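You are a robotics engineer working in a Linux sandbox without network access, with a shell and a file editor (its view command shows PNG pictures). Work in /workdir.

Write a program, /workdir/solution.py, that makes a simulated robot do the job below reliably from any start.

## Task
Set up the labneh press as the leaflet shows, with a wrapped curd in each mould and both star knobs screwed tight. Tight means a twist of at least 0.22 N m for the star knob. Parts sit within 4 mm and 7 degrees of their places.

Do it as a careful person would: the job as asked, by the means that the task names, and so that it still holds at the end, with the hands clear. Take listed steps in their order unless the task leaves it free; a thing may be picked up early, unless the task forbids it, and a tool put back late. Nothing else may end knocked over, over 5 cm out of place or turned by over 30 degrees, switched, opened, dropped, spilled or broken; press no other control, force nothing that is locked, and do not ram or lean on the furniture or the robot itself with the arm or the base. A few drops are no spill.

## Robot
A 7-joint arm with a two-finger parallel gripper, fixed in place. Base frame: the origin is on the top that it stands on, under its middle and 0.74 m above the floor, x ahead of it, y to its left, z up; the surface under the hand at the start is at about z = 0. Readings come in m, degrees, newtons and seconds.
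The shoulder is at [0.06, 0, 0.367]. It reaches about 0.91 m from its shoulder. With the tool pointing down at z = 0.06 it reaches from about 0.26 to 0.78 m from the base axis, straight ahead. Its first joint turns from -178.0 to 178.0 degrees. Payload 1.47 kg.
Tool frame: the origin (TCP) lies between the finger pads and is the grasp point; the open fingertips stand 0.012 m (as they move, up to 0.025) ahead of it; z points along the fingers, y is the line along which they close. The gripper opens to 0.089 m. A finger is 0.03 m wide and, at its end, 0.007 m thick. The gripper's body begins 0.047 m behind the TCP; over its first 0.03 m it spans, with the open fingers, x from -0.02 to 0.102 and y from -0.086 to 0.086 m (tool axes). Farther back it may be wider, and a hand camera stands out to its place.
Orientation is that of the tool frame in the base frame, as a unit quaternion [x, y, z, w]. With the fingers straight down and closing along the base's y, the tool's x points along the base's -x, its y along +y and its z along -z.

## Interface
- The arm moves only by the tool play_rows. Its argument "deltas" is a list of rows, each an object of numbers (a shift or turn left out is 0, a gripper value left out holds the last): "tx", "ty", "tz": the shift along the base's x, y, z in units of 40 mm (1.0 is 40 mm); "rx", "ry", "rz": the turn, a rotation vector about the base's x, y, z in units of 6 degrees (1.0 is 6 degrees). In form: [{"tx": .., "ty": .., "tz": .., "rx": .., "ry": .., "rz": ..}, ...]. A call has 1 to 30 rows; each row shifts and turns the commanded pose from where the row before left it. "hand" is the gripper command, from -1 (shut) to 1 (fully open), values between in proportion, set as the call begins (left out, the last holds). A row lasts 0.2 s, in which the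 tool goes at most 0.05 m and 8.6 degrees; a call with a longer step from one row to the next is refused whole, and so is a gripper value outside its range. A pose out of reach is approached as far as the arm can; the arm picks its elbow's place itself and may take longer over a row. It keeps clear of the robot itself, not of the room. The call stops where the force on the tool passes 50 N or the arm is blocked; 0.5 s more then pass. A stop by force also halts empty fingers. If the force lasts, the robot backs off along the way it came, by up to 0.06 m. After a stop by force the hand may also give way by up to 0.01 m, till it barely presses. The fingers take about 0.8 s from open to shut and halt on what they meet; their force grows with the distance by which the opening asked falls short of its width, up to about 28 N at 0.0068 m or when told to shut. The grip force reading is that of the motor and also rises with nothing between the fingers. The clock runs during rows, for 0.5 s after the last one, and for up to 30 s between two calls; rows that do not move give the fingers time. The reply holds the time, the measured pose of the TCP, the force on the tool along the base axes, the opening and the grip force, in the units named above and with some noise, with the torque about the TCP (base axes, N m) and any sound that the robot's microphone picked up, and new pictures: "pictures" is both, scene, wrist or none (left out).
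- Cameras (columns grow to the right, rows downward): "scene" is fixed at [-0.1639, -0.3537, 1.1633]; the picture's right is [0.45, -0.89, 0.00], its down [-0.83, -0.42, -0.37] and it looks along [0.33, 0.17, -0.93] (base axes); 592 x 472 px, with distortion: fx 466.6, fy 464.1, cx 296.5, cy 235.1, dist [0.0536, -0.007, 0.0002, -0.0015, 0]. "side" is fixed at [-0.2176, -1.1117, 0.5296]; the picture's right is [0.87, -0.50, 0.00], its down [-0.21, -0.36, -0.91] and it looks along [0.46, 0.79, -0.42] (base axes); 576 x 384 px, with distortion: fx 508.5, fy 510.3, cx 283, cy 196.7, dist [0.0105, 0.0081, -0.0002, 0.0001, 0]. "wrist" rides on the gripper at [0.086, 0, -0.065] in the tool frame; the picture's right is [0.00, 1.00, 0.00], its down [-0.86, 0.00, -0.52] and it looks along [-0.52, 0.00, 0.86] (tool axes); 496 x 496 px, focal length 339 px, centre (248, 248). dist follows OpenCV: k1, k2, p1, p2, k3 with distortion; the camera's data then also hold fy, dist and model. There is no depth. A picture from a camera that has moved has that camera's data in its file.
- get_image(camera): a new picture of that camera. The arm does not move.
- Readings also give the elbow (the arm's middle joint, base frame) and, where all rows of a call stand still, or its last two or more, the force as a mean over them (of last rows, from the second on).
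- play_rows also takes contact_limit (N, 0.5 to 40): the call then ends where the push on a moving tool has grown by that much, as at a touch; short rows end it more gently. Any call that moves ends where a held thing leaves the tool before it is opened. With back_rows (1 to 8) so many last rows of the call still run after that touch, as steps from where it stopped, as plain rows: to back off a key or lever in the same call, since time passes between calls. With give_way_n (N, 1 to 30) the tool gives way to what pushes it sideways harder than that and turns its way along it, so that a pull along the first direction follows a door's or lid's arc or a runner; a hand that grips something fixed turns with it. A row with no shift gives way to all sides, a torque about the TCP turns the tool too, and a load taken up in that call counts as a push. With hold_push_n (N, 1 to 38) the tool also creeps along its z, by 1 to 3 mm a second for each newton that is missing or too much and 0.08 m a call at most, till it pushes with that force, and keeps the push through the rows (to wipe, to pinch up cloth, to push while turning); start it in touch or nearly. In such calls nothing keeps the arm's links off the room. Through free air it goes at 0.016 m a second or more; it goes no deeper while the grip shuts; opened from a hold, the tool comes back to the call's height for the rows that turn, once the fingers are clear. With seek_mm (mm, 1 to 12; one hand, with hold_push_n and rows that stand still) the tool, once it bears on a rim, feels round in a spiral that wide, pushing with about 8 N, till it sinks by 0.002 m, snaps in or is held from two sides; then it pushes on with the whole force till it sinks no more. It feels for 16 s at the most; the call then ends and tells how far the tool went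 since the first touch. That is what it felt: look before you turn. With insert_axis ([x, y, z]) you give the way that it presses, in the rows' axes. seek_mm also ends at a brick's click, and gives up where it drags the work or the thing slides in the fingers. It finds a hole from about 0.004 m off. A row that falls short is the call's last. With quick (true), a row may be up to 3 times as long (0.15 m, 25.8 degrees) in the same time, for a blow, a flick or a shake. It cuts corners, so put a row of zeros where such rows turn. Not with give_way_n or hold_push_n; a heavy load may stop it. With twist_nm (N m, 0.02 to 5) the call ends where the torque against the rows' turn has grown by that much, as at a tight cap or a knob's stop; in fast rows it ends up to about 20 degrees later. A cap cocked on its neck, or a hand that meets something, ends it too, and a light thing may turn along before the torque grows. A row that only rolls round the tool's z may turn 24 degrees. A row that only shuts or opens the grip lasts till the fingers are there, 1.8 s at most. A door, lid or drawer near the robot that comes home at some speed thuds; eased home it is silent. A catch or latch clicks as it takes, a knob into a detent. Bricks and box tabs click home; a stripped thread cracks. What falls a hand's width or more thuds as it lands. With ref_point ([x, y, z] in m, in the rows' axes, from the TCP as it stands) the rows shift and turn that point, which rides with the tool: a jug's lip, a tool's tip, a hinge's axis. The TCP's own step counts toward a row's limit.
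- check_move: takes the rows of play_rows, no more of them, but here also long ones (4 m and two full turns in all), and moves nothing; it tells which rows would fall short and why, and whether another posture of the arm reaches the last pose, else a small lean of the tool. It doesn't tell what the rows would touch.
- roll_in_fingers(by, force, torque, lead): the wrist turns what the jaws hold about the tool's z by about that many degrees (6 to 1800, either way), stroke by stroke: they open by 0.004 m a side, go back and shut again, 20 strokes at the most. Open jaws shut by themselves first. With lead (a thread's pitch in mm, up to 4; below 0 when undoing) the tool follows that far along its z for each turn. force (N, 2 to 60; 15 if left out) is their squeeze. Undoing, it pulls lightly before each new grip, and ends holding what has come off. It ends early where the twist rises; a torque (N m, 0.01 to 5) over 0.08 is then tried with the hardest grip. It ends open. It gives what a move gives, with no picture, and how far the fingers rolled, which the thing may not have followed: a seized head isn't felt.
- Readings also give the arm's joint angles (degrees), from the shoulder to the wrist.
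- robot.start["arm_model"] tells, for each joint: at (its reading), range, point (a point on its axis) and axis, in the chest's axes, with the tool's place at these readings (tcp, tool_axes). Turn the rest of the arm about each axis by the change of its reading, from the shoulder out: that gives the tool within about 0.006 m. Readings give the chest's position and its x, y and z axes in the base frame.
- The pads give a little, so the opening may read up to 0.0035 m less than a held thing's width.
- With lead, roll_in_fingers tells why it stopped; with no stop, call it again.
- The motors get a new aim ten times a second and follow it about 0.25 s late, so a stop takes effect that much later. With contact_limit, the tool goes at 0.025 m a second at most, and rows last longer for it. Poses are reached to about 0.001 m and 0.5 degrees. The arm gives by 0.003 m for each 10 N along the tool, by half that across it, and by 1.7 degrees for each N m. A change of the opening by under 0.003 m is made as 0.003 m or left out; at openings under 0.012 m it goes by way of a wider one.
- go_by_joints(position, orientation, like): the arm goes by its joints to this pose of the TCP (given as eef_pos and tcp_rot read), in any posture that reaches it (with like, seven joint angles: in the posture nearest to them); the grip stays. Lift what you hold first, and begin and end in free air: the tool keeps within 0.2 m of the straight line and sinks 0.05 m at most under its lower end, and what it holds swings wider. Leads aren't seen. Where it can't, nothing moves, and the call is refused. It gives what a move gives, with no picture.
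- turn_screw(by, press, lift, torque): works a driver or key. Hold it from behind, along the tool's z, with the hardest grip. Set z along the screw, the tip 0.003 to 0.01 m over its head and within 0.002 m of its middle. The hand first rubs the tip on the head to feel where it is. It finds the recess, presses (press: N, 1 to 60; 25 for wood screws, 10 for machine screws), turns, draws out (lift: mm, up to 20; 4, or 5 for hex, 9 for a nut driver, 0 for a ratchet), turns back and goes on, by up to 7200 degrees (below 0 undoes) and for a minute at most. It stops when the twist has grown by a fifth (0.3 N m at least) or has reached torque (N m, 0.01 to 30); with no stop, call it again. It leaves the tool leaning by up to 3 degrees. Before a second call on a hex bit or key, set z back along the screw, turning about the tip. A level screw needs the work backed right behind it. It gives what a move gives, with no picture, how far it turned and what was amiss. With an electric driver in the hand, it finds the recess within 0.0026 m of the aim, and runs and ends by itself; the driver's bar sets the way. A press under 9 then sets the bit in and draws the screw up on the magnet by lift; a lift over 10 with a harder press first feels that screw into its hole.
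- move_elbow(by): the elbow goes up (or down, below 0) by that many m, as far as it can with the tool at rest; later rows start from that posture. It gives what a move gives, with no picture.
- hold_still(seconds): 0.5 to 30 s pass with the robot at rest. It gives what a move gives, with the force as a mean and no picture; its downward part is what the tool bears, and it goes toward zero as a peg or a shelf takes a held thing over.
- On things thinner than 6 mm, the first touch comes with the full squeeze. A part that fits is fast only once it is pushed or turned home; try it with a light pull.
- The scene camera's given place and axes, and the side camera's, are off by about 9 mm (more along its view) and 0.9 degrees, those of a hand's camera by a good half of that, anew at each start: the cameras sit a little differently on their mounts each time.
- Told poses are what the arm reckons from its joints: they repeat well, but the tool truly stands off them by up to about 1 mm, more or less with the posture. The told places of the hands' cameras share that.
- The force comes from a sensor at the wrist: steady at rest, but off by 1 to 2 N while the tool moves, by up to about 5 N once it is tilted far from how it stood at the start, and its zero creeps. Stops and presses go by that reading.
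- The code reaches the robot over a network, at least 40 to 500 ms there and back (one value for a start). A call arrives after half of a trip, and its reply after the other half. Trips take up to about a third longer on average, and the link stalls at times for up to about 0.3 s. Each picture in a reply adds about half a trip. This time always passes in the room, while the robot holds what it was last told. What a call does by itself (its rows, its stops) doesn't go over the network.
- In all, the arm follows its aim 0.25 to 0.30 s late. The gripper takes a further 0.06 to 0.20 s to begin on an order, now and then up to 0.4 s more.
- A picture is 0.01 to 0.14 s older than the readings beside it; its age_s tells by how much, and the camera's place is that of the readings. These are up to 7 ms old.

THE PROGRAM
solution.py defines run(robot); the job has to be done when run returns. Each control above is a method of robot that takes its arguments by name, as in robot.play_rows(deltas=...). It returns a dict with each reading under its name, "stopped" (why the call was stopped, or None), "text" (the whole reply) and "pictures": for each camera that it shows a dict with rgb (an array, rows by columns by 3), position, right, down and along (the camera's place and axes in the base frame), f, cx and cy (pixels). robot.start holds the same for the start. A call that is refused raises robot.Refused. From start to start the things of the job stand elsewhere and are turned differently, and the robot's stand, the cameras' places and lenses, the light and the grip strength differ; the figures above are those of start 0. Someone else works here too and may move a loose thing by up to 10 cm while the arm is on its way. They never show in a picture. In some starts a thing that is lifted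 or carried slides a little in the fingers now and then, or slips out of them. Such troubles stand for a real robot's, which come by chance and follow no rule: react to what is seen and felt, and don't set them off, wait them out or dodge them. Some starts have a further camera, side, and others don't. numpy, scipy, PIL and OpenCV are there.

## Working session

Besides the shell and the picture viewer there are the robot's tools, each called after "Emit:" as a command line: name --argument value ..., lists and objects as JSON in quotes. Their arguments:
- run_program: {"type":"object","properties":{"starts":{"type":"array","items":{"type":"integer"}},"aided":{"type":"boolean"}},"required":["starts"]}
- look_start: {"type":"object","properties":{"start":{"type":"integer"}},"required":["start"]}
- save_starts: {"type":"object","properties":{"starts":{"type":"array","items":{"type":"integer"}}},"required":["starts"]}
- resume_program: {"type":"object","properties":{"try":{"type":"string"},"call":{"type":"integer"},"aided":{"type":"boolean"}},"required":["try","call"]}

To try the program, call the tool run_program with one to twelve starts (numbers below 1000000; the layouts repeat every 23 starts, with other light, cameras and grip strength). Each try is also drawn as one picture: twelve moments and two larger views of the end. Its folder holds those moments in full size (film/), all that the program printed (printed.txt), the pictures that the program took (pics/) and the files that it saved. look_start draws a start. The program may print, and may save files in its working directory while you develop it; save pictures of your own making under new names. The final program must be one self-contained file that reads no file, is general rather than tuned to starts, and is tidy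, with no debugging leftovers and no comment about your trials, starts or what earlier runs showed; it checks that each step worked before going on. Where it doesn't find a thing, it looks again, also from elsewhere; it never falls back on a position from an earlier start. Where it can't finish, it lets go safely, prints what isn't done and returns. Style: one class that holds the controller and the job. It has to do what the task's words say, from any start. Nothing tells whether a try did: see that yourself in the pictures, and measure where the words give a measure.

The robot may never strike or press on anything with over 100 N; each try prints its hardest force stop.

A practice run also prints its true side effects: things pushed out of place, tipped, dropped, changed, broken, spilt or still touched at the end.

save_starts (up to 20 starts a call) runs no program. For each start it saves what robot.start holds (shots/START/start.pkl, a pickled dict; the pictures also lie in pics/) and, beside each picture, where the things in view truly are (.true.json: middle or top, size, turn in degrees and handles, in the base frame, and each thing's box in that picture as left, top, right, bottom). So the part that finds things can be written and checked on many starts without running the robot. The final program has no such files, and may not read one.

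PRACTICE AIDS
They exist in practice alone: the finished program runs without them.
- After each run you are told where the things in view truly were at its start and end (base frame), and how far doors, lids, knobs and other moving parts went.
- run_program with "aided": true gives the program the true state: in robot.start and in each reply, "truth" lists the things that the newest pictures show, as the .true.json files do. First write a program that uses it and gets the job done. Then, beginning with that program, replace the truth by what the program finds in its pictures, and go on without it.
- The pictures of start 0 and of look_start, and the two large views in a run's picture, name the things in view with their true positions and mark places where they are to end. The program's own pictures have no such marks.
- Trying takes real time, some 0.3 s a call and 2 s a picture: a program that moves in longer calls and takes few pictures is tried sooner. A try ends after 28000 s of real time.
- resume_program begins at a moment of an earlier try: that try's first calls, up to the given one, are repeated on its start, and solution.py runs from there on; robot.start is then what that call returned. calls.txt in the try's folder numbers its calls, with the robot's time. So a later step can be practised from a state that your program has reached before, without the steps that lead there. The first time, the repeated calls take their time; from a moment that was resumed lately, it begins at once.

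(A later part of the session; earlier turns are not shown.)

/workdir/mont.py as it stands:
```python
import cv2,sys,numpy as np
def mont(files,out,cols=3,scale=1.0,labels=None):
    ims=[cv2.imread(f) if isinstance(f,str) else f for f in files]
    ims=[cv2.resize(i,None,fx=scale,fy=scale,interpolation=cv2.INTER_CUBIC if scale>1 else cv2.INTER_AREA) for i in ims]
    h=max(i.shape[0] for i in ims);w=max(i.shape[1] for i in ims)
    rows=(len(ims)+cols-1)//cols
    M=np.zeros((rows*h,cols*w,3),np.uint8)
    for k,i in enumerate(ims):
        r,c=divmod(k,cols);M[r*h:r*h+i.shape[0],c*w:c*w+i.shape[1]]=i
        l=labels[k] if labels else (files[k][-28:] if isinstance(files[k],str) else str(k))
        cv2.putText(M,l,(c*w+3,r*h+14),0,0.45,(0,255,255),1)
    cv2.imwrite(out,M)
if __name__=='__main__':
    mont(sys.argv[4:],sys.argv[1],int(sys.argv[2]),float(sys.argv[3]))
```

```bash
cd /workdir && cat p3_move.py
```

```text
    # ------------------------------------------------------------------ moving

    def read(self, reply):
        self.reply, self.gap, self.joints = reply, reply["finger_gap"], np.array(reply["joint angles"])
        self.tool = frame(reply["eef_pos"], Rotation.from_quat(reply["tcp_rot"]).as_rotvec(degrees=True))
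        return reply

    def play(self, rows, **options):
        try:
            reply = self.read(self.robot.play_rows(deltas=rows, **options))
        except self.robot.Refused as refusal:
            raise Trouble(f"a move was refused: {refusal}") from None
        if self.held and "left the tool" in (reply["stopped"] or ""):
            raise Trouble(f"the {self.held.kind} has slipped from the fingers")
        return reply

    @staticmethod
    def row(shift, turn):
        return dict(zip(("tx", "ty", "tz", "rx", "ry", "rz"), np.r_[np.divide(shift, 0.04), np.divide(turn, 6)].tolist()))

    def rows(self, poses):
        """The rows that lead from where the tool is through these poses."""
        return [self.row((after - before)[:3, 3], turn_between(before, after))
                for before, after in zip([self.tool, *poses], poses)]

    def follow(self, poses, **options):
        """Goes through the poses and comes to rest. Returns why it was stopped, if it was."""
        for first in range(0, len(poses), 25):
            leg = line(self.tool, poses[first], 0.048, 8.3) + poses[first + 1:first + 25]
            stopped = self.play(self.rows(leg) + [{}] * 3, **options)["stopped"]
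            if stopped or distance(self.tool, leg[-1]) > 0.02 or np.linalg.norm(turn_between(self.tool, leg[-1])) > 8:
                return stopped or "the arm fell short"
        return None

    def move(self, pose, step=0.02, **options):
        return self.follow(line(self.tool, pose, step), **options)

    def aim(self, pose):
        """Goes to a pose more exactly than one move does."""
        for _ in range(3):
            stopped = self.move(pose)
            if stopped:
                raise Trouble(f"the arm was stopped: {stopped}")
            if np.hypot(*(self.tool - pose)[:2, 3]) < 0.0004:
                break

    def set_gap(self, gap):
        self.play([{}], hand=float(np.clip(2 * gap / OPEN - 1, -1, 1)))

    def look(self):
        reply = self.play([{}], pictures="wrist")
        return self.digest(reply["pictures"]["wrist"], self.tool[:3, 3], self.gap)

    def clearance(self, tool, gap, load=None, skip=()):
        """The least room between the room's things and the hand at this pose, with its load."""
        hand = hand_model(round(gap * 1000))
        points, needs = [[wrist_of(tool)], apply(tool, hand.points)], [[0.065], hand.room]
        if load:
            points.append(apply(tool @ load.in_hand, load.form.skin))
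            needs.append(np.zeros(len(points[-1])))
        points, needs = np.concatenate(points), np.concatenate(needs)
        bodies = [(thing.pose, body) for thing in self.things if not any(thing is other for other in (self.held, *skip))
                  for body in thing.form.solids] + [(np.eye(4), body) for body in STAND + self.room]
        least = 0.05
        for pose, body in bodies:
            corners = apply(pose, body.corners)
            near = np.maximum(corners.min(0) - points, points - corners.max(0)).max(1) - needs < least
            near[0] &= body is not STAND[-1]  # the arm itself keeps its wrist off its column
            if near.any():
                beyond = (points[near] - pose[:3, 3]) @ pose[:3, :3] @ body.faces[:, :3].T + body.faces[:, 3]
                least = min(least, (beyond.max(1) - needs[near]).min())
        return least

    @staticmethod
    def lowest(tool, gap, load=None):
        """The height of the lowest point of the hand and its load."""
        hand = hand_model(round(gap * 1000))
        low = (apply(tool, hand.points)[:, 2] - hand.room).min()
        return min(low, apply(tool @ load.in_hand, load.form.corners)[:, 2].min()) if load else low

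    def room_at(self, tool):
        """The least room round the hand, as it is now and with what it holds, at this pose."""
        return min(self.clearance(tool, self.gap, self.held), self.lowest(tool, self.gap, self.held))

    def draw_clear(self):
        """Raises the hand till it and its load are clear of everything."""
        poses = [shifted(self.tool, (0, 0, rise)) for rise in np.arange(0.02, 0.11, 0.02)]
        self.move(next((pose for pose in poses if self.room_at(pose) > ROOM), poses[-1]), 0.005, contact_limit=12)

    def route(self, goal):
        """The lowest clear way to a pose, round the first joint, or None."""
        start, end = to_polar(self.tool), to_polar(goal)
        if not self.wrist_over():
            start[3] = wrap(start[3] + self.joints[6]) - self.joints[6]
        ways = [[start, end]] if distance(self.tool, goal) < 0.06 else []
        for floor in np.arange(0.07, 0.33, 0.035):
            tops = [key + np.eye(6)[2] * max(0.0, floor - self.lowest(from_polar(key), self.gap, self.held))
                    for key in (start, end)]
            for nearest in (0.24, 0.32):
                inner = [np.r_[np.clip(top[0], nearest, 0.62), top[1:]] for top in tops]
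                ways += [[start, *inner, end], [start, tops[0], *inner, tops[1], end]]
        for keys in ways:
            poses = [pose for first, second in zip(keys, keys[1:]) if abs(second - first).max() > 1e-6
                     for pose in arc(first, second)] or [goal]
            steps = (pose for before, after in zip([self.tool, *poses], poses) for pose in line(before, after, 0.02))
            if all(self.room_at(pose) > min(ROOM, 0.12 * distance(pose, self.tool), 0.12 * distance(pose, goal))
                   for pose in steps):
                return poses
        return None

    def reaches(self, poses, further=()):
        """Whether the arm can follow a way and then go straight on through some more poses."""
        poses = poses[::-(len(poses) // (30 - len(further)) + 1)][::-1] + list(further)
        try:
            return "would fall short" not in self.robot.check_move(deltas=self.rows(poses))
        except self.robot.Refused:
            return False

    def travel(self, goal, further=()):
        """Goes to a pose if there is a clear way and the further poses can be reached from it."""
        poses = self.route(goal)
        if not poses or not self.reaches(poses, further):
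            return False
        stopped = self.follow(poses)
        if stopped:
            raise Trouble(f"the arm was stopped on its way: {stopped}")
        return True

    def tool_at(self, joints):
        """The tool's pose at these joint angles."""
        arm, pose = self.arm, frame(SHOULDER * [0, 0, 1])
        for point, axis, change in zip(arm.point, arm.axis, joints - arm.at):
            pose = pose @ frame(point, axis * change) @ frame(-point)
        return pose @ frame(arm.tcp, Rotation.from_matrix(arm.tool_axes.T).as_rotvec(degrees=True))

    def wrist_over(self):
        return self.joints[5] < 0 and abs(self.joints[4]) > 90

    def contorted(self):
        """Whether the elbow or the wrist has swung far out of the arm's plane."""
        return max(abs(self.joints[[2, 4]])) > 50

    def take_posture(self, posture, bearing):
        """Changes the arm's posture high over the table, in steps small enough to foresee its way."""
        key = to_polar(self.tool)
        any(self.travel(from_polar(gate)) for gate in (
            (0.27, bearing, 0.27, 0, 0, 0), (0.27, key[1], 0.27, 0, 0, 0), (np.clip(key[0], 0.24, 0.5), key[1], 0.27, *key[3:])))
        joints = np.add(posture, np.eye(7)[0] * bearing)
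        way = np.linspace(self.joints, joints, 4 * int(abs(joints - self.joints).max() / 50) + 5)[1:]
        tools = [self.tool_at(angles) for angles in way]
        if any(self.room_at(tool) < 0.02 for tool in tools):
            return False
        for angles, tool in zip(way[3::4], tools[3::4]):
            with suppress(self.robot.Refused):
                self.read(self.robot.go_by_joints(position=tool[:3, 3].tolist(), like=angles.tolist(),
                                                  orientation=Rotation.from_matrix(tool[:3, :3]).as_quat().tolist()))
        self.play([{}] * 2)
        return True

    def travel_to_one(self, options, what, skip=0):
        """Goes to the first option that can be reached, in another posture if need be, and returns it.

        An option has a pose and further poses that have to be reachable from there. The first skip
        postures, of which the present one is the first, are tried last.
        """
        if options:
            radius, bearing = to_polar(options[0].pose)[:2]
            postures = [None, ELBOW_UP, *WRIST_OVER][:4 if radius < 0.3 else 2]
            if self.contorted() and not self.held and distance(self.tool, options[0].pose) > 0.06:
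                skip = max(skip, 1)
            for posture in postures[skip:] + postures[:skip]:
                if posture is None or self.take_posture(posture, bearing):
                    for option in options:
                        if self.travel(option.pose, option.further):
                            return option
        raise Trouble(f"{what} is out of reach")

    @staticmethod
    def best(options, count):
        return sorted(options, key=lambda option: option.cost)[:count]

    @staticmethod
    def strain(tool):
        """How awkward a pose is for the arm."""
        key = to_polar(tool)
        if np.linalg.norm(wrist_of(tool) - SHOULDER) > 0.645 or abs(key[3]) > 160:
            return np.inf
        return abs(key[3]) / 90 + np.hypot(*key[4:]) / 10

    def eye_pose(self, target, reach, spin, inward=0.0):
        """The tool's pose from which the camera looks at a point from this far."""
        pose = from_polar((0, to_polar(frame(target))[1], 0, spin, 0, inward))
        return shifted(pose, target - apply(pose @ self.mount, (0, 0, reach)))
```

```bash
cd /workdir && wc -l p*_*.py && sed -n 1,330p p4_job.py
```

```text
  272 p1_geo.py
  333 p2_see.py
  194 p3_move.py
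  520 p4_job.py
 1319 total
    # ------------------------------------------------------------------ looking round

    def scan(self, poses, count=None):
        """Pictures from those of these poses that can be reached."""
        return list(islice((self.look() for pose in poses if self.travel(pose)), count))

    def overview(self, turn):
        """Pictures of the whole table, from stands that are swung round by this much."""
        return self.scan(from_polar(np.add(key, (0, turn, 0, 0, 0, 0))) for key in SURVEY)

    def look_round(self, point, reach):
        """Up to three pictures of a point from different sides."""
        if self.contorted() and not self.held:
            self.take_posture(ELBOW_UP, to_polar(frame(point))[1])
        stands = ((0, -30), (-70, 0), (70, 0), (0, 10), (-50, -30), (50, -30), (-40, 20), (40, 20), (0, -50))
        return self.scan((self.eye_pose(point, reach, spin, inward) for spin, inward in stands), 3)

    def survey(self):
        """Looks over the table, calibrates the camera on the press base and finds the things."""
        self.travel(from_polar((0.38, to_polar(self.tool)[1], 0.36, 0, 0, 0)))
        views = []
        for turn in (0, 20, -20):
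            views += self.overview(turn)
            self.find_table(views)
            for kind in ("leaflet", "base"):
                self.take_stock([kind], views, slack=0.016)
            if len(self.things) == 2:
                break
        else:
            raise Failure("the press base or the leaflet is not to be seen")
        self.base = self.all_of("base")[0]
        self.find_walls()
        close = self.calibrate(views)
        for thing in self.things:
            thing.pose = self.measure(thing, close if thing is self.base else views)[0]
        self.take_stock(COUNTS, views + close)

    def find_walls(self):
        """Keeps the hand from the wall behind the leaflet and from what stands beside the table."""
        middle, size, yaw = cv2.minAreaRect(self.table)
        for quarter in range(4):
            side = frame((*middle, 0), (0, 0, yaw + 90 * quarter))
            wall = side[:2, 0] @ self.all_of("leaflet")[0].pose[:2, 1] > 0.7
            edge = size[quarter % 2] / 2 + (0 if wall else 0.05)
            self.room.append(solid(apply(side, block((edge, edge + 1), (-2, 2), (-0.1, 2 if wall else 0.15)))))

    def calibrate(self, views):
        """Fits the camera's place on the hand to pictures of the press base from all round."""
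        base, level = self.base, (0.005, 0.005, 0, 0, 0, 3)
        stands = ((0, -30), (-55, 0), (-125, -8), (-90, -20), (0, 0), (55, 0), (125, -8), (90, -20))
        close = self.scan(self.eye_pose(apply(base.pose, (0, 0, SLAB_TOP)), 0.33, *stand) for stand in stands)
        base.pose = self.fit(base, base.pose, views + close, level, reaches=(12, 9, 6, 4), calibrate=True)[0]
        base.pose, support = self.fit(base, base.pose, close, level, calibrate=True)
        log("calibrated", len(close), round(support, 2))
        if len(close) < 3 or support < 0.4:
            raise Failure("the camera could not be calibrated on the press base")
        return close

    def study(self, thing):
        """Measures a thing that may lean on another or have fallen over. Returns whether it is there."""
        views = self.look_round(apply(thing.pose, (0, 0, thing.form.height / 2)), 0.26)
        pose, quality = self.measure_askew(thing, views)
        self.note("study", thing, pose, views, quality)
        if quality > 0.3:
            thing.pose, thing.unsure = pose, False
        return quality > 0.3

    def candidates(self, kind, lost):
        """Things that may be a missing one, first round where it was lost and then all over the table."""
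        if lost:
            if lost.placed:
                yield new_thing(kind, lost.pose)
            place = lost.pose[:3, 3] * [1, 1, 0]
            yield from self.detect([kind], self.look_round(place, 0.36), middle=place, span=0.25)[:3]
        for turn in (0, 20, -20):
            yield from self.detect([kind], self.overview(turn))[:3]

    def search(self, kind, lost=None):
        """Finds a missing thing and adds it to the known ones."""
        self.set_gap(OPEN)
        for thing in self.candidates(kind, lost):
            self.note("candidate", thing, q=thing.quality)
            if thing.quality > 0.04 and self.study(thing):
                self.things.append(thing)
                return thing
        raise Failure(f"a {kind} is not to be seen")

    def find_press(self):
        """Measures the press base anew, and shifts all that is on it along."""
        before = self.base.pose
        views = self.look_round(apply(before, (0, 0, SLAB_TOP)), 0.38)
        parts = [(thing, np.linalg.inv(before) @ thing.pose) for thing in self.things if thing.placed]
        measured = []
        for pose in [before, *self.blobs("base", views, before[:3, 3], 0.3)[:2]]:
            self.base.pose = pose @ frame(turn=(0, 0, 180 * (pose[:3, 0] @ before[:3, 0] < 0)))
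            measured.append(self.measure(self.base, views, 0.016))
        pose, quality = max(measured, key=lambda result: result[1])
        self.note("press", self.base, pose, views, quality)
        self.base.pose = pose if quality > 0.25 else before
        for thing, on_base in parts:
            thing.pose = self.base.pose @ on_base

    # ------------------------------------------------------------------ picking up

    @staticmethod
    def grasps(kind, lean):
        """The tool's poses that hold a part, in the part's frame, leaning about the line of closing."""
        part = PARTS[kind]
        heel = 0.011 * np.clip(lean / 24, -1, 1)
        tip = part.tip + (0.015 - abs(heel)) * np.sin(np.radians(abs(lean)))
        return [frame(turn=(0, 0, yaw)) @ frame((part.spot[0], y, tip)) @ DOWN @ frame(turn=(0, lean, 0))
                @ frame((heel, 0, -tip_lead(part.width)))
                for yaw, y in product(part.yaws, {part.spot[1], -part.spot[1]})]

    @staticmethod
    def waist_grasps(thing):
        """The tool's poses that hold a fallen part by its waist, in its frame, with the line of closing level."""
        height, width = PARTS[thing.kind].waist
        heading = np.degrees(np.arctan2(thing.pose[1, 2], thing.pose[0, 2]))
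        yaws = heading + np.arange(0, 360, 30 if tilt_of(thing.pose) > 165 else 180)
        return [np.linalg.inv(thing.pose) @ frame(apply(thing.pose, (0, 0, height)), (0, 0, yaw)) @ DOWN
                @ frame(turn=(0, lean, 0)) @ frame((0, 0, 0.007 - tip_lead(width)))
                for yaw, lean in product(yaws, range(LEAN_RANGE[0], LEAN_RANGE[1] + 1, 15))]

    @staticmethod
    def righting(thing, in_hand):
        """The tool's lean that sets a held part most nearly upright, and the tilt that is then left."""
        lean = np.degrees(np.arctan2(in_hand[0, 2], -in_hand[2, 2]))
        if SHAPES[thing.kind].reversible:
            lean = wrap(lean - np.mean(LEAN_RANGE), 180) + np.mean(LEAN_RANGE)
        return np.clip(lean, *LEAN_RANGE), abs(lean - np.clip(lean, *LEAN_RANGE))

    def grasp_options(self, thing, grasps, width):
        """The best of these grasps that have room."""
        options, back = [], frame((0, 0, -0.06))
        for grasp in grasps:
            tool = thing.pose @ grasp
            if self.strain(tool) < np.inf and self.lowest(tool, width) > 0.001:
                room = min(self.clearance(pose, width + PARTS[thing.kind].spare, skip=[thing]) for pose in (tool, tool @ back))
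                cost = self.strain(tool) - 100 * min(room, 0.02) + self.righting(thing, np.linalg.inv(grasp))[1] / 5
                if room > 0.002:
                    options.append(SimpleNamespace(cost=cost, pose=tool @ back, further=[tool], grasp=grasp, width=width))
        return self.best(options, 5)

    def approach(self, thing):
        """Brings the open hand over a part and measures it from there. Returns the grasp and its width."""
        part = PARTS[thing.kind]
        for _ in range(4):
            options = []
            if tilt_of(thing.pose) < 50:
                for lean in (0, 12, -12, 24, -24, 36, -36):
                    options += self.grasp_options(thing, self.grasps(thing.kind, lean), part.width)
            if tilt_of(thing.pose) > 20 and part.waist:
                options += self.grasp_options(thing, self.waist_grasps(thing), part.waist[1])
            option = self.travel_to_one(options, f"the {thing.kind}")
            self.set_gap(option.width + part.spare)
            before, view = thing.pose, self.look()
            pose, quality = self.measure(thing, [view], 0.012)
            self.note("hover", thing, pose, [view], quality)
            if quality < 0.25:
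                raise Trouble(f"the {thing.kind} is not where it was")
            thing.pose = pose
            if distance(before, pose) < 0.008 and np.linalg.norm(turn_between(before, pose)) < 12:
                break
        return option.grasp, option.width

    def pick(self, thing):
        """Takes a part and lifts it. Returns whether it is held straight."""
        if thing.unsure or any(self.overlaps(thing, slate, 0.01) for slate in self.all_of("slate")):
            self.study(thing)
        grasp, width = self.approach(thing)
        tool = thing.pose @ grasp
        self.move(tool @ frame((0, 0, -0.055)))
        if self.move(tool, 0.005, contact_limit=6) and distance(self.tool, tool) > 0.003:
            raise Trouble(f"the fingers met something at the {thing.kind}")
        thing.in_hand = np.linalg.inv(grasp)
        thing.in_hand[[0, 2], 3] = (np.linalg.inv(self.tool) @ thing.pose)[[0, 2], 3]
        self.grip(thing, width)
        view = self.look()
        seen, thing.clarity = self.see_held(view, thing.in_hand)
        self.note("held", thing, view.tool @ seen, [view], thing.clarity)
        log("   bias", ((seen - thing.in_hand)[:3, 3] * 1000).round(2), turn_between(thing.in_hand, seen).round(2))
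        if not self.gripping() or thing.clarity < 0.2 or not -0.012 < self.gap - width < 0.005:
            self.let_go()
            raise Trouble(f"the {thing.kind} is not in the fingers")
        thing.seems = np.linalg.inv(thing.in_hand) @ seen
        if self.move(shifted(self.tool, (0, 0, 0.045)), 0.005, contact_limit=12):
            raise Trouble(f"the {thing.kind} does not come up freely")
        return tilt_of(grasp @ DOWN) < 1 and tilt_of(thing.pose) < 4

    def grip(self, thing, width):
        """Shuts the fingers on a part; on a curd in small steps, and only till they hold it."""
        if thing.kind == "curd":
            for gap in np.arange(width + 0.003, width - 0.011, -0.0032):
                self.set_gap(gap)
                if self.reply["grip_force"] > CURD_GRIP:
                    break
            corners, across, squeeze = thing.form.corners, thing.in_hand[1, :3], 1 - (self.gap + 0.001) / width
            thing.form = shape((LIGHT,), [solid(corners - squeeze * np.outer(corners @ across, across))])
        else:
            self.set_gap(0)
        self.held = thing

    def gripping(self):
        """Whether the fingers' opening and force tell that they hold something."""
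        return self.gap > 0.0004 and self.reply["grip_force"] > (0.6 if self.held.kind == "curd" else 5)

    def let_go(self):
        """Opens the fingers a little wider than the part that they held."""
        thing, self.held = self.held, None
        thing.form = SHAPES[thing.kind]
        self.set_gap(max(self.gap, PARTS[thing.kind].width) + 0.012)

    def see_held(self, view, in_hand):
        """Where the held part shows in the tool frame, if it is near this pose, and how clearly."""
        spread = (0.003, 0.0007, 0.003, 0, 4, 0.5)
        pose, support = self.fit(self.held, view.tool @ in_hand, [view], spread, view.tool[:3, :3])
        return np.linalg.inv(view.tool) @ pose, support

    def check_hold(self, view):
        """Follows a slide of the held part in the fingers. Returns whether it was a large one."""
        thing, steps = self.held, np.linspace(-0.014, 0.014, 29)
        before = thing.in_hand @ thing.seems
        unmoved = self.fit(thing, view.tool @ before, [view], np.zeros(6), reaches=(2,))[1]
        seen, support = self.see_held(view, before)
        swept = self.sweep(thing, view.tool @ before, [view], (steps, [0], steps, [0], np.arange(-15, 16, 3), [0]),
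                           view.tool[:3, :3])[0]
        other, other_support = self.see_held(view, np.linalg.inv(view.tool) @ swept)
        log("   supports", round(unmoved, 2), round(support, 2), round(other_support, 2))
        if other_support > support + 0.15:
            seen, support = self.see_held(view, other)
        self.note("held", thing, view.tool @ seen @ np.linalg.inv(thing.seems), [view], support)
        log("   slide", ((seen - before)[:3, 3] * 1000).round(2), turn_between(before, seen).round(2))
        if not self.gripping() or support < min(0.3, 0.6 * thing.clarity):
            raise Trouble(f"the {thing.kind} has shifted or slipped from the fingers")
        if support < unmoved + 0.12:
            return False
        thing.in_hand = seen @ np.linalg.inv(thing.seems)
        return distance(before, seen) > 0.003 or np.linalg.norm(turn_between(before, seen)) > 3

    # ------------------------------------------------------------------ putting down

    def carry(self, goals, rise, load=None):
        """Brings the held part over one of these poses and returns that pose."""
        thing, options = self.held, []
        wide = max(self.gap, PARTS[thing.kind].width) + 0.012
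        for goal in goals:
            tool = goal @ np.linalg.inv(thing.in_hand)
            if self.strain(tool) < np.inf and self.lowest(tool, self.gap) > 0.0005:
                room = min(self.clearance(shifted(tool, (0, 0, z)), gap, load) for z in (0, rise) for gap in (self.gap, wide))
                if room > 0:
                    options.append(SimpleNamespace(cost=self.strain(tool) - 100 * min(room, 0.03), goal=goal,
                                                   pose=shifted(tool, (0, 0, rise + 0.02)),
                                                   further=[shifted(tool, (0, 0, -0.012))]))
        return self.travel_to_one(self.best(options, 10), f"the place for the {thing.kind}").goal

    def free_spots(self):
        """The places on the table that have the most room for the held part, near ones first."""
        taken = np.concatenate([apply(thing.pose, thing.form.skin) for thing in self.things if thing is not self.held])

        def merit(spot):
            free = min(np.hypot(*(taken[:, :2] - spot[:2]).T).min(), self.inset(spot) - 0.02)
            return min(free - self.held.form.radius, 0.08) - 0.04 * np.linalg.norm(spot - self.tool[:3, 3])

        spots = [from_polar((radius, bearing, 0, 0, 0, 0))[:3, 3]
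                 for radius in np.arange(0.35, 0.61, 0.05) for bearing in range(-100, 81, 6)]
        return sorted(spots, key=merit, reverse=True)[:6]

    def set_down(self):
        """Stands the held part on a free piece of the table, as upright as the hand can."""
        thing, goals = self.held, []
        with suppress(Trouble):
            self.check_hold(self.look())
        lean = self.righting(thing, thing.in_hand)[0]
        for spot, yaw in product(self.free_spots(), ALL_ROUND):
            tool = frame(turn=(0, 0, yaw)) @ DOWN @ frame(turn=(0, lean, 0))
            middle = apply(tool @ thing.in_hand, (0, 0, thing.form.height / 2))
            low = min(self.lowest(tool, self.gap, thing), self.lowest(tool, self.gap) - 0.002)
            goals.append(shifted(tool @ thing.in_hand, spot - (*middle[:2], low)))
        goal = self.carry(goals, 0.02, thing)
        self.move(shifted(goal @ np.linalg.inv(thing.in_hand), (0, 0, -0.008)), 0.003, contact_limit=4)
        thing.pose, thing.unsure = goal, True
        self.let_go()
        self.move(shifted(self.tool, (0, 0, 0.06)))

    def lower(self, tool, part):
        """Lowers the held part till it touches. Returns how far the tool is still above this pose."""
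        end = shifted(tool, (0, 0, 0 if part.drop else -0.008))
        for _ in range(4):
            before = self.tool
            stopped = self.move(end, 0.003, contact_limit=5)
            left = self.tool[2, 3] - tool[2, 3]
            log("   contact", bool(stopped), ((self.tool - tool)[:3, 3] * 1000).round(2))
            if not self.gripping():
                raise Trouble(f"the {self.held.kind} has slipped from the fingers")
            if not stopped or left < part.play or distance(before, self.tool) < 0.001:
                break
        if left > part.play and not part.drop:
            self.play([{}] * 3, hold_push_n=6, seek_mm=4, insert_axis=[0, 0, -1])
            log("   seek", ((self.tool - tool)[:3, 3] * 1000).round(2))
        return self.tool[2, 3] - tool[2, 3]

    def check_host(self, host, view):
        """Measures the thing that the held part is to go on, from the posture that will put it there."""
        spread = (0.0008, 0.0008, 0.0005, 0, 0, 0.3 * bool(host.form.period))
        pose, support = self.fit(host, host.pose, [view], spread, others=self.neighbours(host))
        self.note("host", host, pose, [view], support)
        log("   host change", ((pose - host.pose)[:3, 3] * 1000).round(2), round(support, 2))
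        if support > 0.4:
            host.pose = pose
        return support > 0.3

    def seat(self, host, place):
        """Puts the held part at this place on its host."""
        thing, doubted = self.held, False
        part = PARTS[thing.kind]
        rise, yaws = part.rise - part.drop, (0, 180) if thing.form.period == 180 else ALL_ROUND
        for _ in range(5):
            goals = [host.pose @ frame(np.add(place, (0, 0, part.drop)), (0, 0, yaw)) for yaw in yaws]
            on_host = np.linalg.inv(host.pose) @ self.carry(goals, rise)
            view = self.look()
            if self.check_hold(view):
                continue
            if self.check_host(host, view) or doubted:
                tool = host.pose @ on_host @ np.linalg.inv(thing.in_hand)
                self.aim(shifted(tool, (0, 0, rise + 0.004)))
                left = self.lower(tool, part)
                if left < part.play:
                    thing.pose, thing.placed = host.pose @ on_host @ frame((0, 0, -part.drop)), True
                    self.let_go()
```

```bash
cd /workdir && sed -n 331,700p p4_job.py
```

```text
                    self.move(shifted(self.tool, (0, 0, rise + 0.03)))
                    return
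                self.move(shifted(self.tool, (0, 0, rise + 0.02 - left)), 0.005, contact_limit=12)
            if not doubted:
                self.find_press()
            doubted = True
        raise Trouble(f"the {thing.kind} does not go into its place")

    @staticmethod
    def sits(pose, goal):
        """Whether a part with this pose is in its place; a knob may be on its way down its rod."""
        offset = (pose - goal)[:3, 3]
        return np.hypot(*offset[:2]) < 0.0038 and -0.013 < offset[2] < 0.004 and tilt_of(pose) < 7

    def check_place(self, thing, goal):
        """Looks whether a part that was let go sits in its place."""
        view = self.look()
        pose, quality = self.measure(thing, [view], 0.004)
        self.note("placed", thing, pose, [view], quality)
        log("   placed change", ((pose - goal)[:3, 3] * 1000).round(2))
        if quality < 0.2 or not self.sits(pose, goal):
            views = self.look_round(apply(goal, (0, 0, thing.form.height)), 0.22)
            pose, quality = self.measure(thing, views, 0.004)
            self.note("placed2", thing, pose, views, quality)
            if quality < 0.15 or not self.sits(pose, goal):
                raise Trouble(f"the {thing.kind} does not sit in its place")
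        thing.pose = pose

    # ------------------------------------------------------------------ the knobs

    def measure_knob(self, knob):
        """Measures where a knob is on its rod, and above all how high."""
        view, heights = self.look(), np.arange(-0.006, 0.0061, 0.0005)
        knob.pose = self.sweep(knob, knob.pose, [view], ([0], [0], heights, [0], [0], range(-30, 30, 5)))[0]
        knob.pose, support = self.fit(knob, knob.pose, [view], (0.0005, 0.0005, 0.002, 0, 0, 3))
        self.note("knob", knob, views=[view], q=support)
        if support < 0.3:
            raise Trouble("a knob is not on its rod")

    def reach_knob(self, knob):
        """Brings the open hand over a knob so that it has room to turn it. Returns the length of a stroke."""
        options = []
        self.set_gap(PARTS["knob"].width + PARTS["knob"].spare)
        for stroke, grasp in product((180, 120, 60), self.grasps("knob", 0)):
            tools = [knob.pose @ frame(turn=(0, 0, -turn)) @ grasp for turn in range(0, stroke + 1, 30)]
            cost = max(map(self.strain, tools)) - stroke / 90
            if cost < np.inf and min(self.clearance(tool, self.gap, skip=[knob]) for tool in tools) > 0.003:
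                options.append(SimpleNamespace(cost=cost, pose=shifted(tools[0], (0, 0, 0.03)), stroke=stroke,
                                               further=[shifted(tool, (0, 0, -0.015)) for tool in tools]))
        return self.travel_to_one(self.best(options, 9), "a knob", knob.cramped % 4).stroke

    def turn_knob(self, knob, degrees):
        """Screws a knob down by up to this much, stroke by stroke. Returns how far, and whether it came tight."""
        stroke, turned, stopped = self.reach_knob(knob), 0, None
        opening, spin = self.gap, to_polar(self.tool)[3]
        self.measure_knob(knob)
        while degrees - turned > 20 and not stopped:
            tool = min((knob.pose @ grasp for grasp in self.grasps("knob", 0)),
                       key=lambda pose: np.linalg.norm(turn_between(self.tool, pose)))
            if turned == 0 and self.move(tool, 0.005, contact_limit=6):
                raise Trouble("the fingers met something at a knob")
            self.aim(tool)
            try:
                reply = self.read(self.robot.roll_in_fingers(by=float(min(stroke, degrees - turned)), force=25,
                                                             torque=TWIST, lead=PITCH * 1000))
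            except self.robot.Refused as refusal:
                reply = {"stopped": f"refused: {refusal}"}
            self.set_gap(opening)
            rolled = reply.get("fingers rolled", 0)
            turned, stopped = turned + rolled, reply["stopped"] or (rolled < 6 and "no headway")
            knob.pose = knob.pose @ frame((0, 0, -PITCH * rolled / 360), (0, 0, -rolled))
            back = spin - to_polar(self.tool)[3]
            count = int(abs(back) / 20) + 1
            self.play([self.row((0, 0, 0), -self.tool[:3, 2] * back / count)] * count + [{}])
        tight = "twist" in (stopped or "")
        knob.cramped += bool(stopped and not tight)
        self.measure_knob(knob)
        return turned, tight

    def run_down(self, knob):
        """Screws a knob down till it is just on its collar."""
        for _ in range(10):
            left = knob.pose[2, 3] - self.base.pose[2, 3] - KNOB_Z
            if left < 0.001:
                return
            if self.turn_knob(knob, min(1260, (left - 0.0003) / PITCH * 360))[1] and left < 0.003:
                return
        raise Trouble("a knob does not go down its rod")

    def tighten(self, knobs):
        """Turns the knobs by turns till each in a row is tight at once."""
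        firm = 0
        for knob in islice(cycle(knobs), 20):
            try:
                turned, tight = self.turn_knob(knob, 360)
            except Trouble as trouble:
                log("TROUBLE", trouble)
                turned, tight = 0, False
                self.draw_clear()
            firm = (firm + 1 if turned < 45 else 1) * tight
            if firm == 2:
                return
        raise Failure("the knobs do not come tight")

    # ------------------------------------------------------------------ the job

    def fetch(self, thing):
        """Picks a part up; one that comes up leaning is stood upright and taken again."""
        for _ in range(4):
            if self.pick(thing):
                return
            self.set_down()
        raise Trouble(f"the {thing.kind} does not stand upright")

    def recover(self, thing):
        """Sets a part down if it is still held, and else finds it again. Returns the part."""
        if self.held:
            self.play([{}] * 4)
            if self.gripping():
                self.draw_clear()
                self.set_down()
                return thing
            thing.pose = self.tool @ thing.in_hand
            self.let_go()
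        self.draw_clear()
        self.things = [other for other in self.things if other is not thing]
        return self.search(thing.kind, thing)

    def install(self, kind, host, place):
        """Fetches a part of this kind and seats it on its host, trying anew where that goes wrong."""
        thing = None
        for attempt in range(8):
            try:
                if thing:
                    thing = self.recover(thing)
                    thing.placed, thing.troubles = self.sits(thing.pose, host.pose @ frame(place)), attempt
                if not (thing and thing.placed):
                    loose = [other for other in self.all_of(kind) if not other.placed] or [self.search(kind)]
                    thing = min(loose, key=lambda other: other.troubles)
                    self.fetch(thing)
                    self.seat(host, place)
                    self.check_place(thing, host.pose @ frame(place))
                if kind == "knob":
                    self.run_down(thing)
                return thing
            except Trouble as trouble:
                log("TROUBLE", trouble)
                reason = trouble
        raise Failure(str(reason))

    def assemble(self):
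        """The leaflet's steps, in their order."""
        self.survey()
        for thing in self.things:
            self.note("found", thing, q=thing.quality)
        tray = self.install("tray", self.base, (0, 0, SLAB_TOP))
        moulds = [self.install("mould", tray, (x, 0, FLOOR)) for x in (-SEAT_X, SEAT_X)]
        for mould in moulds:
            self.install("curd", mould, (0, 0, FLOOR))
        for mould in moulds:
            self.install("plunger", mould, (0, 0, FLOOR + SHAPES["curd"].height))
        self.install("bar", self.base, (0, 0, BAR_Z))
        for x in (-ROD_X, ROD_X):
            self.install("collar", self.base, (x, 0, COLLAR_Z))
        self.tighten([self.install("knob", self.base, (x, 0, KNOB_ON_Z)) for x in (-ROD_X, ROD_X)][::-1])

    def withdraw(self):
        """Puts down what is still held and takes the hand clear."""
        with suppress(Trouble):
            if self.held and self.gripping():
                self.draw_clear()
                self.set_down()
        with suppress(Trouble):
            if self.held:
                self.move(shifted(self.tool, (0, 0, -self.tool[2, 3])), 0.004, contact_limit=4)
                self.let_go()
            self.draw_clear()
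            self.move(shifted(self.tool, (0, 0, 0.05)))

    def run(self):
        try:
            self.assemble()
        except (Trouble, Failure) as failure:
            missing = [kind for kind in PARTS if sum(thing.placed for thing in self.all_of(kind)) < COUNTS[kind]]
            print(f"Stopped because {failure}. Not done:", ", ".join([*missing, "tightening the knobs"]))
        self.withdraw()


def run(robot):
    LabnehPress(robot).run()
```

```bash
cd /workdir && cat dev.py devrun.py full.py quick.py strip.py && echo ------- && cat exp.py && echo ---- && cat tl.py lg.sh sum.sh mkstate.py
```

```text
import pickle, time, traceback
np.set_printoptions(precision=4, suppress=True, linewidth=170)
LOG = open('log.txt', 'w')
def log(*a):
    print(*a, file=LOG, flush=True)
class Spy:
    def __init__(s, robot):
        s.r = robot; s.n = 0; s.start = robot.start; s.Refused = robot.Refused
    def __getattr__(s, name):
        f = getattr(s.r, name)
        def g(**k):
            s.n += 1
            r = f(**k)
            o = {a: b for a, b in k.items() if a != 'deltas'}
            if name == 'check_move':
                if 'would fall short' in r: log(f'  #{s.n} check', str(r['would fall short'])[:200])
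            else:
                extra = {a[:12]: (b[:70] if isinstance(b, str) and name == 'play_rows' else b) for a, b in r.items() if a not in ('mean force', 'text', 'clock', 'eef_pos', 'tcp_rot', 'force', 'torque', 'finger_gap', 'grip_force', 'joint angles', 'elbow', 'chest position', 'chest axes', 'pictures', 'truth') and b}
                log(f"  #{s.n} t{r['clock']:.0f} {name[:4]}{len(k.get('deltas', []))}", o or '', r['eef_pos'], 'F', r['force'], 'g', r['finger_gap'], r['grip_force'], 'q', [round(x) for x in r['joint angles']], extra or '')
            return r
        return g
class Dev(LabnehPress):
    nview = 0; truth = []
    def look(s):
        v = super().look(); s.nview += 1; v.n = s.nview
        p = dict(s.reply['pictures']['wrist']); p.update(tcp=s.tool[:3, 3], gap=s.gap, mount=s.mount, truth=s.reply.get('truth'), things=[(t.kind, t.pose) for t in s.things], held=(s.held.kind, s.held.in_hand) if s.held else None)
        pickle.dump(p, open(f'v{v.n:03d}.pkl', 'wb')); log('view', v.n)
        s.truth = s.reply.get('truth') or []
        return v
    def note(s, what, thing, pose=None, views=(), q=None):
        pose = thing.pose if pose is None else pose
        c = apply(pose, (0, 0, thing.form.height / 2)); e = ''
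        T = s.truth['things'] if isinstance(s.truth, dict) else s.truth
        T = [o for o in T if thing.kind in o['name']]
        if T:
            o = min(T, key=lambda o: np.linalg.norm(c - o['centre'])); e = f"err {((c - o['centre']) * 1000).round(1)} true tilt {o['tilt']} yaw {o['yaw']}"
        log(what, thing.kind, pose[:3, 3], f'yaw {yaw_of(pose):.1f} tilt {tilt_of(pose):.1f}', '' if q is None else f'q {q:.2f}', e)
        for v in views[-1:]:
            im = np.ascontiguousarray(v.image.clip(0, 255).astype(np.uint8)[..., ::-1])
            pts = s.outline(thing, pose, v)[0]
            for x, y in s.project(v, apply(pose, pts))[::2]:
                if 0 <= x < 495 and 0 <= y < 495: im[int(round(y)), int(round(x))] = (0, 255, 0)
            cv2.imwrite(f'o{v.n:03d}_{what}_{thing.kind}.jpg', im)
    def dump(s, name):
        pickle.dump({k: v for k, v in s.__dict__.items() if k not in ('robot', 'reply', 'truth')}, open(name, 'wb'))
    def install(s, *a):
        s.dump(f'state{s.robot.n:03d}.pkl'); log('==== install', a[0], 'state', s.robot.n)
        return super().install(*a)
    def recover(s, thing):
        s.dump(f'state{s.robot.n:03d}_rec.pkl')
        r = s.robot.r.get_image(camera='scene'); s.robot.n += 1; cv2.imwrite(f'rec{s.robot.n:03d}.jpg', r['pictures']['scene']['rgb'][..., ::-1])
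        T = r.get('truth') or []; T = T['things'] if isinstance(T, dict) else T
        log('   truth', [(o['centre'], o['tilt']) for o in T if thing.kind in o['name']], 'tool', s.tool[:3, 3])
        return super().recover(thing)
    if QUICK:
        def run_down(s, knob): s.turn_knob(knob, 200)
        def tighten(s, knobs): pass
def run(robot):
    job = Dev(Spy(robot))
    try:
        job.run()
    except Exception:
        log(traceback.format_exc()); print(traceback.format_exc()[-300:])
    log('END')
    job.dump('state.pkl')

QUICK = False

QUICK = True
import re
s=''.join(open(f'/workdir/{f}.py').read() for f in ('p1_geo','p2_see','p3_move','p4_job'))
s=re.sub(r'        for thing in self.things:\n +self.note\("found".*\n','',s)
s=re.sub(r'except Trouble as trouble:\n +log\("TROUBLE", trouble\)\n( +turned)',r'except Trouble:\n\1',s)
s=re.sub(r'^ +(log|self\.note)\(.*\n','',s,flags=re.M)
print(s,end='')
-------
def resume(robot):
    j = Dev.__new__(Dev); j.__dict__.update(STATE); j.robot = Spy(robot); j.read(robot.start); return j
def run(robot):
    j = resume(robot); r = j.robot
    def steer(target, key, tag):
        for n in range(8):
            change = target - j.joints
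            if abs(change[key]).max() < 10: break
            change *= min(1, 30 / abs(change).max())
            fix = j.tool @ np.linalg.inv(j.tool_at(j.joints))
            s = j.follow([fix @ j.tool_at(j.joints + change * k / 8) for k in range(1, 9)])
            log(tag, j.joints.round(), to_polar(j.tool).round(2), s or '')
    try:
        az = -92
        E0 = np.add(ELBOW_UP, np.eye(7)[0] * az)
        for sign in (1, -1):
            m = np.array([sign, 1, sign, 1, sign, 1, sign]); b = np.eye(7)[0] * az
            steer(np.array([15, -30, -15, 145, 105, 25, -95]) * m + b, [4, 5], 'A')
            q = j.joints.copy(); q[5] = -35; steer(q, [5], 'B')
            steer(np.array(WRIST_OVER[0]) * m + b, [4, 5], 'C')
            log(j.travel(from_polar((.27, az, .27, -30 * sign, 0, 0))), j.joints.round())
            log(j.travel(from_polar((.184, az, .2, -30 * sign, 0, 0)), [from_polar((.17, az, .135, -30 * sign, 0, 0))]), j.joints.round())
            log(j.travel(from_polar((.27, az, .27, 0, 0, 0))), j.joints.round())
            steer(np.array([15, -30, -15, 145, 75, -25, -65]) * m + b, [4, 5], 'a')
            q = j.joints.copy(); q[5] = 35; steer(q, [5], 'b')
            steer(E0, [4, 5], 'c')
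            log(j.travel(from_polar((.27, az, .27, 0, 0, 0))), j.joints.round())
    except Exception:
        log(traceback.format_exc())
----
import sys,time,pickle,glob
from truth import things
src=open('/workdir/p1_geo.py').read()+open('/workdir/p2_see.py').read()+open('/workdir/p3_move.py').read()+open('/workdir/p4_job.py').read()
exec(src)
from mont import mont
np.set_printoptions(precision=4,suppress=True,linewidth=150)
def log(*a): pass
def new(start=0):
    j=LabnehPress(SimpleNamespace(start=pickle.load(open(f'/workdir/shots/{start}/start.pkl','rb'))));j.note=lambda *a,**k:None;return j
def load(j,f,state=False):
    p=pickle.load(open(f,'rb'));v=j.digest(p,p['tcp'],p['gap']);v.p=p;v.rgb=p['rgb']
    if state:
        j.mount=p['mount'].copy();j.tool=v.tool;j.gap=p['gap']
        j.things=[new_thing(k,q) for k,q in p['things']]
    return v
def T(kind,pose): return new_thing(kind,pose)
def draw(j,v,items,scale=2,crop=None):
    im=cv2.resize(np.ascontiguousarray(v.rgb[...,::-1]),None,fx=scale,fy=scale,interpolation=cv2.INTER_CUBIC);P=[]
    for it in items:
        pts=it if isinstance(it,np.ndarray) else apply(it.pose,j.outline(it,it.pose,v)[0])
        px=(j.project(v,pts)+.5)*scale-.5;P.append(px)
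        for x,y in px: cv2.circle(im,(int(round(x)),int(round(y))),1 if scale>1.5 else 0,(0,255,0),-1)
    if crop and len(np.concatenate(P)):
        c=np.concatenate(P).mean(0).astype(int).clip(crop//2,496*scale-crop//2).astype(int);im=im[c[1]-crop//2:c[1]+crop//2,c[0]-crop//2:c[0]+crop//2]
    return im
PAL=np.array([[0,0,0],[40,70,120],[90,90,90],[230,230,230],[0,200,255],[0,0,255]],np.uint8)
#!/bin/bash
# lg.sh run from to : compact log lines
sed -n "$2,$3p" runs/$1/log.txt | sed -E "s/'joints allow': \[[^]]*\],? ?//; s/, 'stopped in r': '[^']*'//; s/\{\} *$//; s/\{'position': .*'like': \[([^]]*)\].*\}( \[)/GO\2/; s/'pictures': 'wrist'/pic/; s/'contact_limit'/cl/; s/'hand': (-?[0-9]\.[0-9]{0,2})[0-9]*/hand \1/; s/([0-9]\.[0-9]{4})[0-9]+/\1/g; s/, / /g; s/ +/ /g; s/'force': 25 'torque': 0.34 'lead': 1.25//" | cut -c1-${4:-190}
#!/bin/bash
# compact summary of a run's log
grep -v '^  #\|^view\|^found\|aim error\|^host\|^Traceback\|^  File\|^    \S\|^     ' $1/log.txt | sed -E 's/\[ ?-?0\.[0-9]+ +-?0?\.[0-9]* +-?0\.[0-9]* *\] yaw [-0-9.]+ //; s/true tilt ([0-9]+) yaw [-0-9.]*/T\1/; s/tilt 0.0 //; s/ +/ /g; s/\[ /[/g; s/ \]/]/g; s/ change//; s/==== install/\n==/' | tr '\n' '|' | sed 's/|==/\n==/g' | cut -c1-${2:-1200}; echo
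import sys,base64,zlib
open('/workdir/state.py','w').write("import base64,zlib\nSTATE=pickle.loads(zlib.decompress(base64.b64decode(%r)))\n"%base64.b64encode(zlib.compress(open(sys.argv[1],'rb').read())).decode())
```

```bash
cd /workdir && ls runs | tail -30; nproc; df -h /workdir | tail -1; cat truth.py; cat lay.py | head -40
```

```text
008_start14
008_start21
008_start3
008_start9
009_start19
010_start19
011_start19
012_start19
013_start1
013_start2
014_start2
015_start0
015_start1
015_start2
015_start3
016_start0
016_start1
016_start2
016_start3
016_start4
016_start5
016_start6
016_start7
017_start2
018_start1
018_start2
018_start3
018_start6
019_start2
020_start2
2
/dev/vda        252G  3.7G   78G   5% /
import json,numpy as np
def things(s):
    T=[]
    for c in ('scene','side','wrist'):
        for o in json.load(open(f'/workdir/shots/{s}/pics/000_{c}.true.json'))['things']:
            if not any(o['name']==t['name'] and o['centre']==t['centre'] for t in T): T.append(o)
    return T
import json,pickle,numpy as np,cv2
from mont import mont
ims=[]
for s in range(24):
    t=json.load(open(f'shots/{s}/pics/000_scene.true.json'))['things']
    d=pickle.load(open(f'shots/{s}/start.pkl','rb'))
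    im=np.full((400,400,3),255,np.uint8);k=220
    P=lambda x,y:(int(200-y*k),int(260-x*k))
    cv2.circle(im,P(0.06,0),int(.26*k),(200,200,200));cv2.circle(im,P(0.06,0),int(.72*k),(200,200,200));cv2.circle(im,P(0.06,0),int(.06*k),(0,0,0))
    for o in t:
        c=o['centre'];sz=o['size'];a=np.radians(o['yaw'])
        col={'press base':(100,100,100),'whey tray':(255,100,0),'press bar':(0,160,255),'cheese mould':(200,0,200),'wrapped curd':(0,200,0),'wooden plunger':(0,160,255),'thrust collar':(0,0,255),'star knob':(0,0,0),'press leaflet':(200,200,0)}.get(o['name'],(0,0,0))
        if sz[0]==sz[1]: cv2.circle(im,P(*c[:2]),int(sz[0]/2*k+.5),col,-1)
        else:
            R=np.array([[np.cos(a),-np.sin(a)],[np.sin(a),np.cos(a)]])
            pts=[P(*(np.array(c[:2])+R@np.array([i*sz[0]/2,j*sz[1]/2]))) for i,j in((1,1),(1,-1),(-1,-1),(-1,1))]
            cv2.polylines(im,[np.array(pts)],True,col,2)
    e=d['eef_pos'];cv2.drawMarker(im,P(*e[:2]),(0,0,255))
    ims.append(im)
mont(ims,'/tmp/lay.png',6,0.8)
for s in range(40):
    t=json.load(open(f'shots/{s}/pics/000_scene.true.json'))['things']
    d=pickle.load(open(f'shots/{s}/start.pkl','rb'))
    b=t[0]
    r=[np.hypot(o['centre'][0]-.06,o['centre'][1]) for o in t[:-1]]
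    print(s,len(t),b['centre'],b['yaw'],b['foot_top_z'],'r %.2f %.2f'%(min(r),max(r)),d['eef_pos'],d['joint angles'],list(d['pictures']), d['pictures']['wrist']['f'],d['pictures']['scene']['rgb'].shape)
print({(o['name'],tuple(o['size']),o['tilt']) for s in range(40) for o in json.load(open(f'shots/{s}/pics/000_scene.true.json'))['things']})
```

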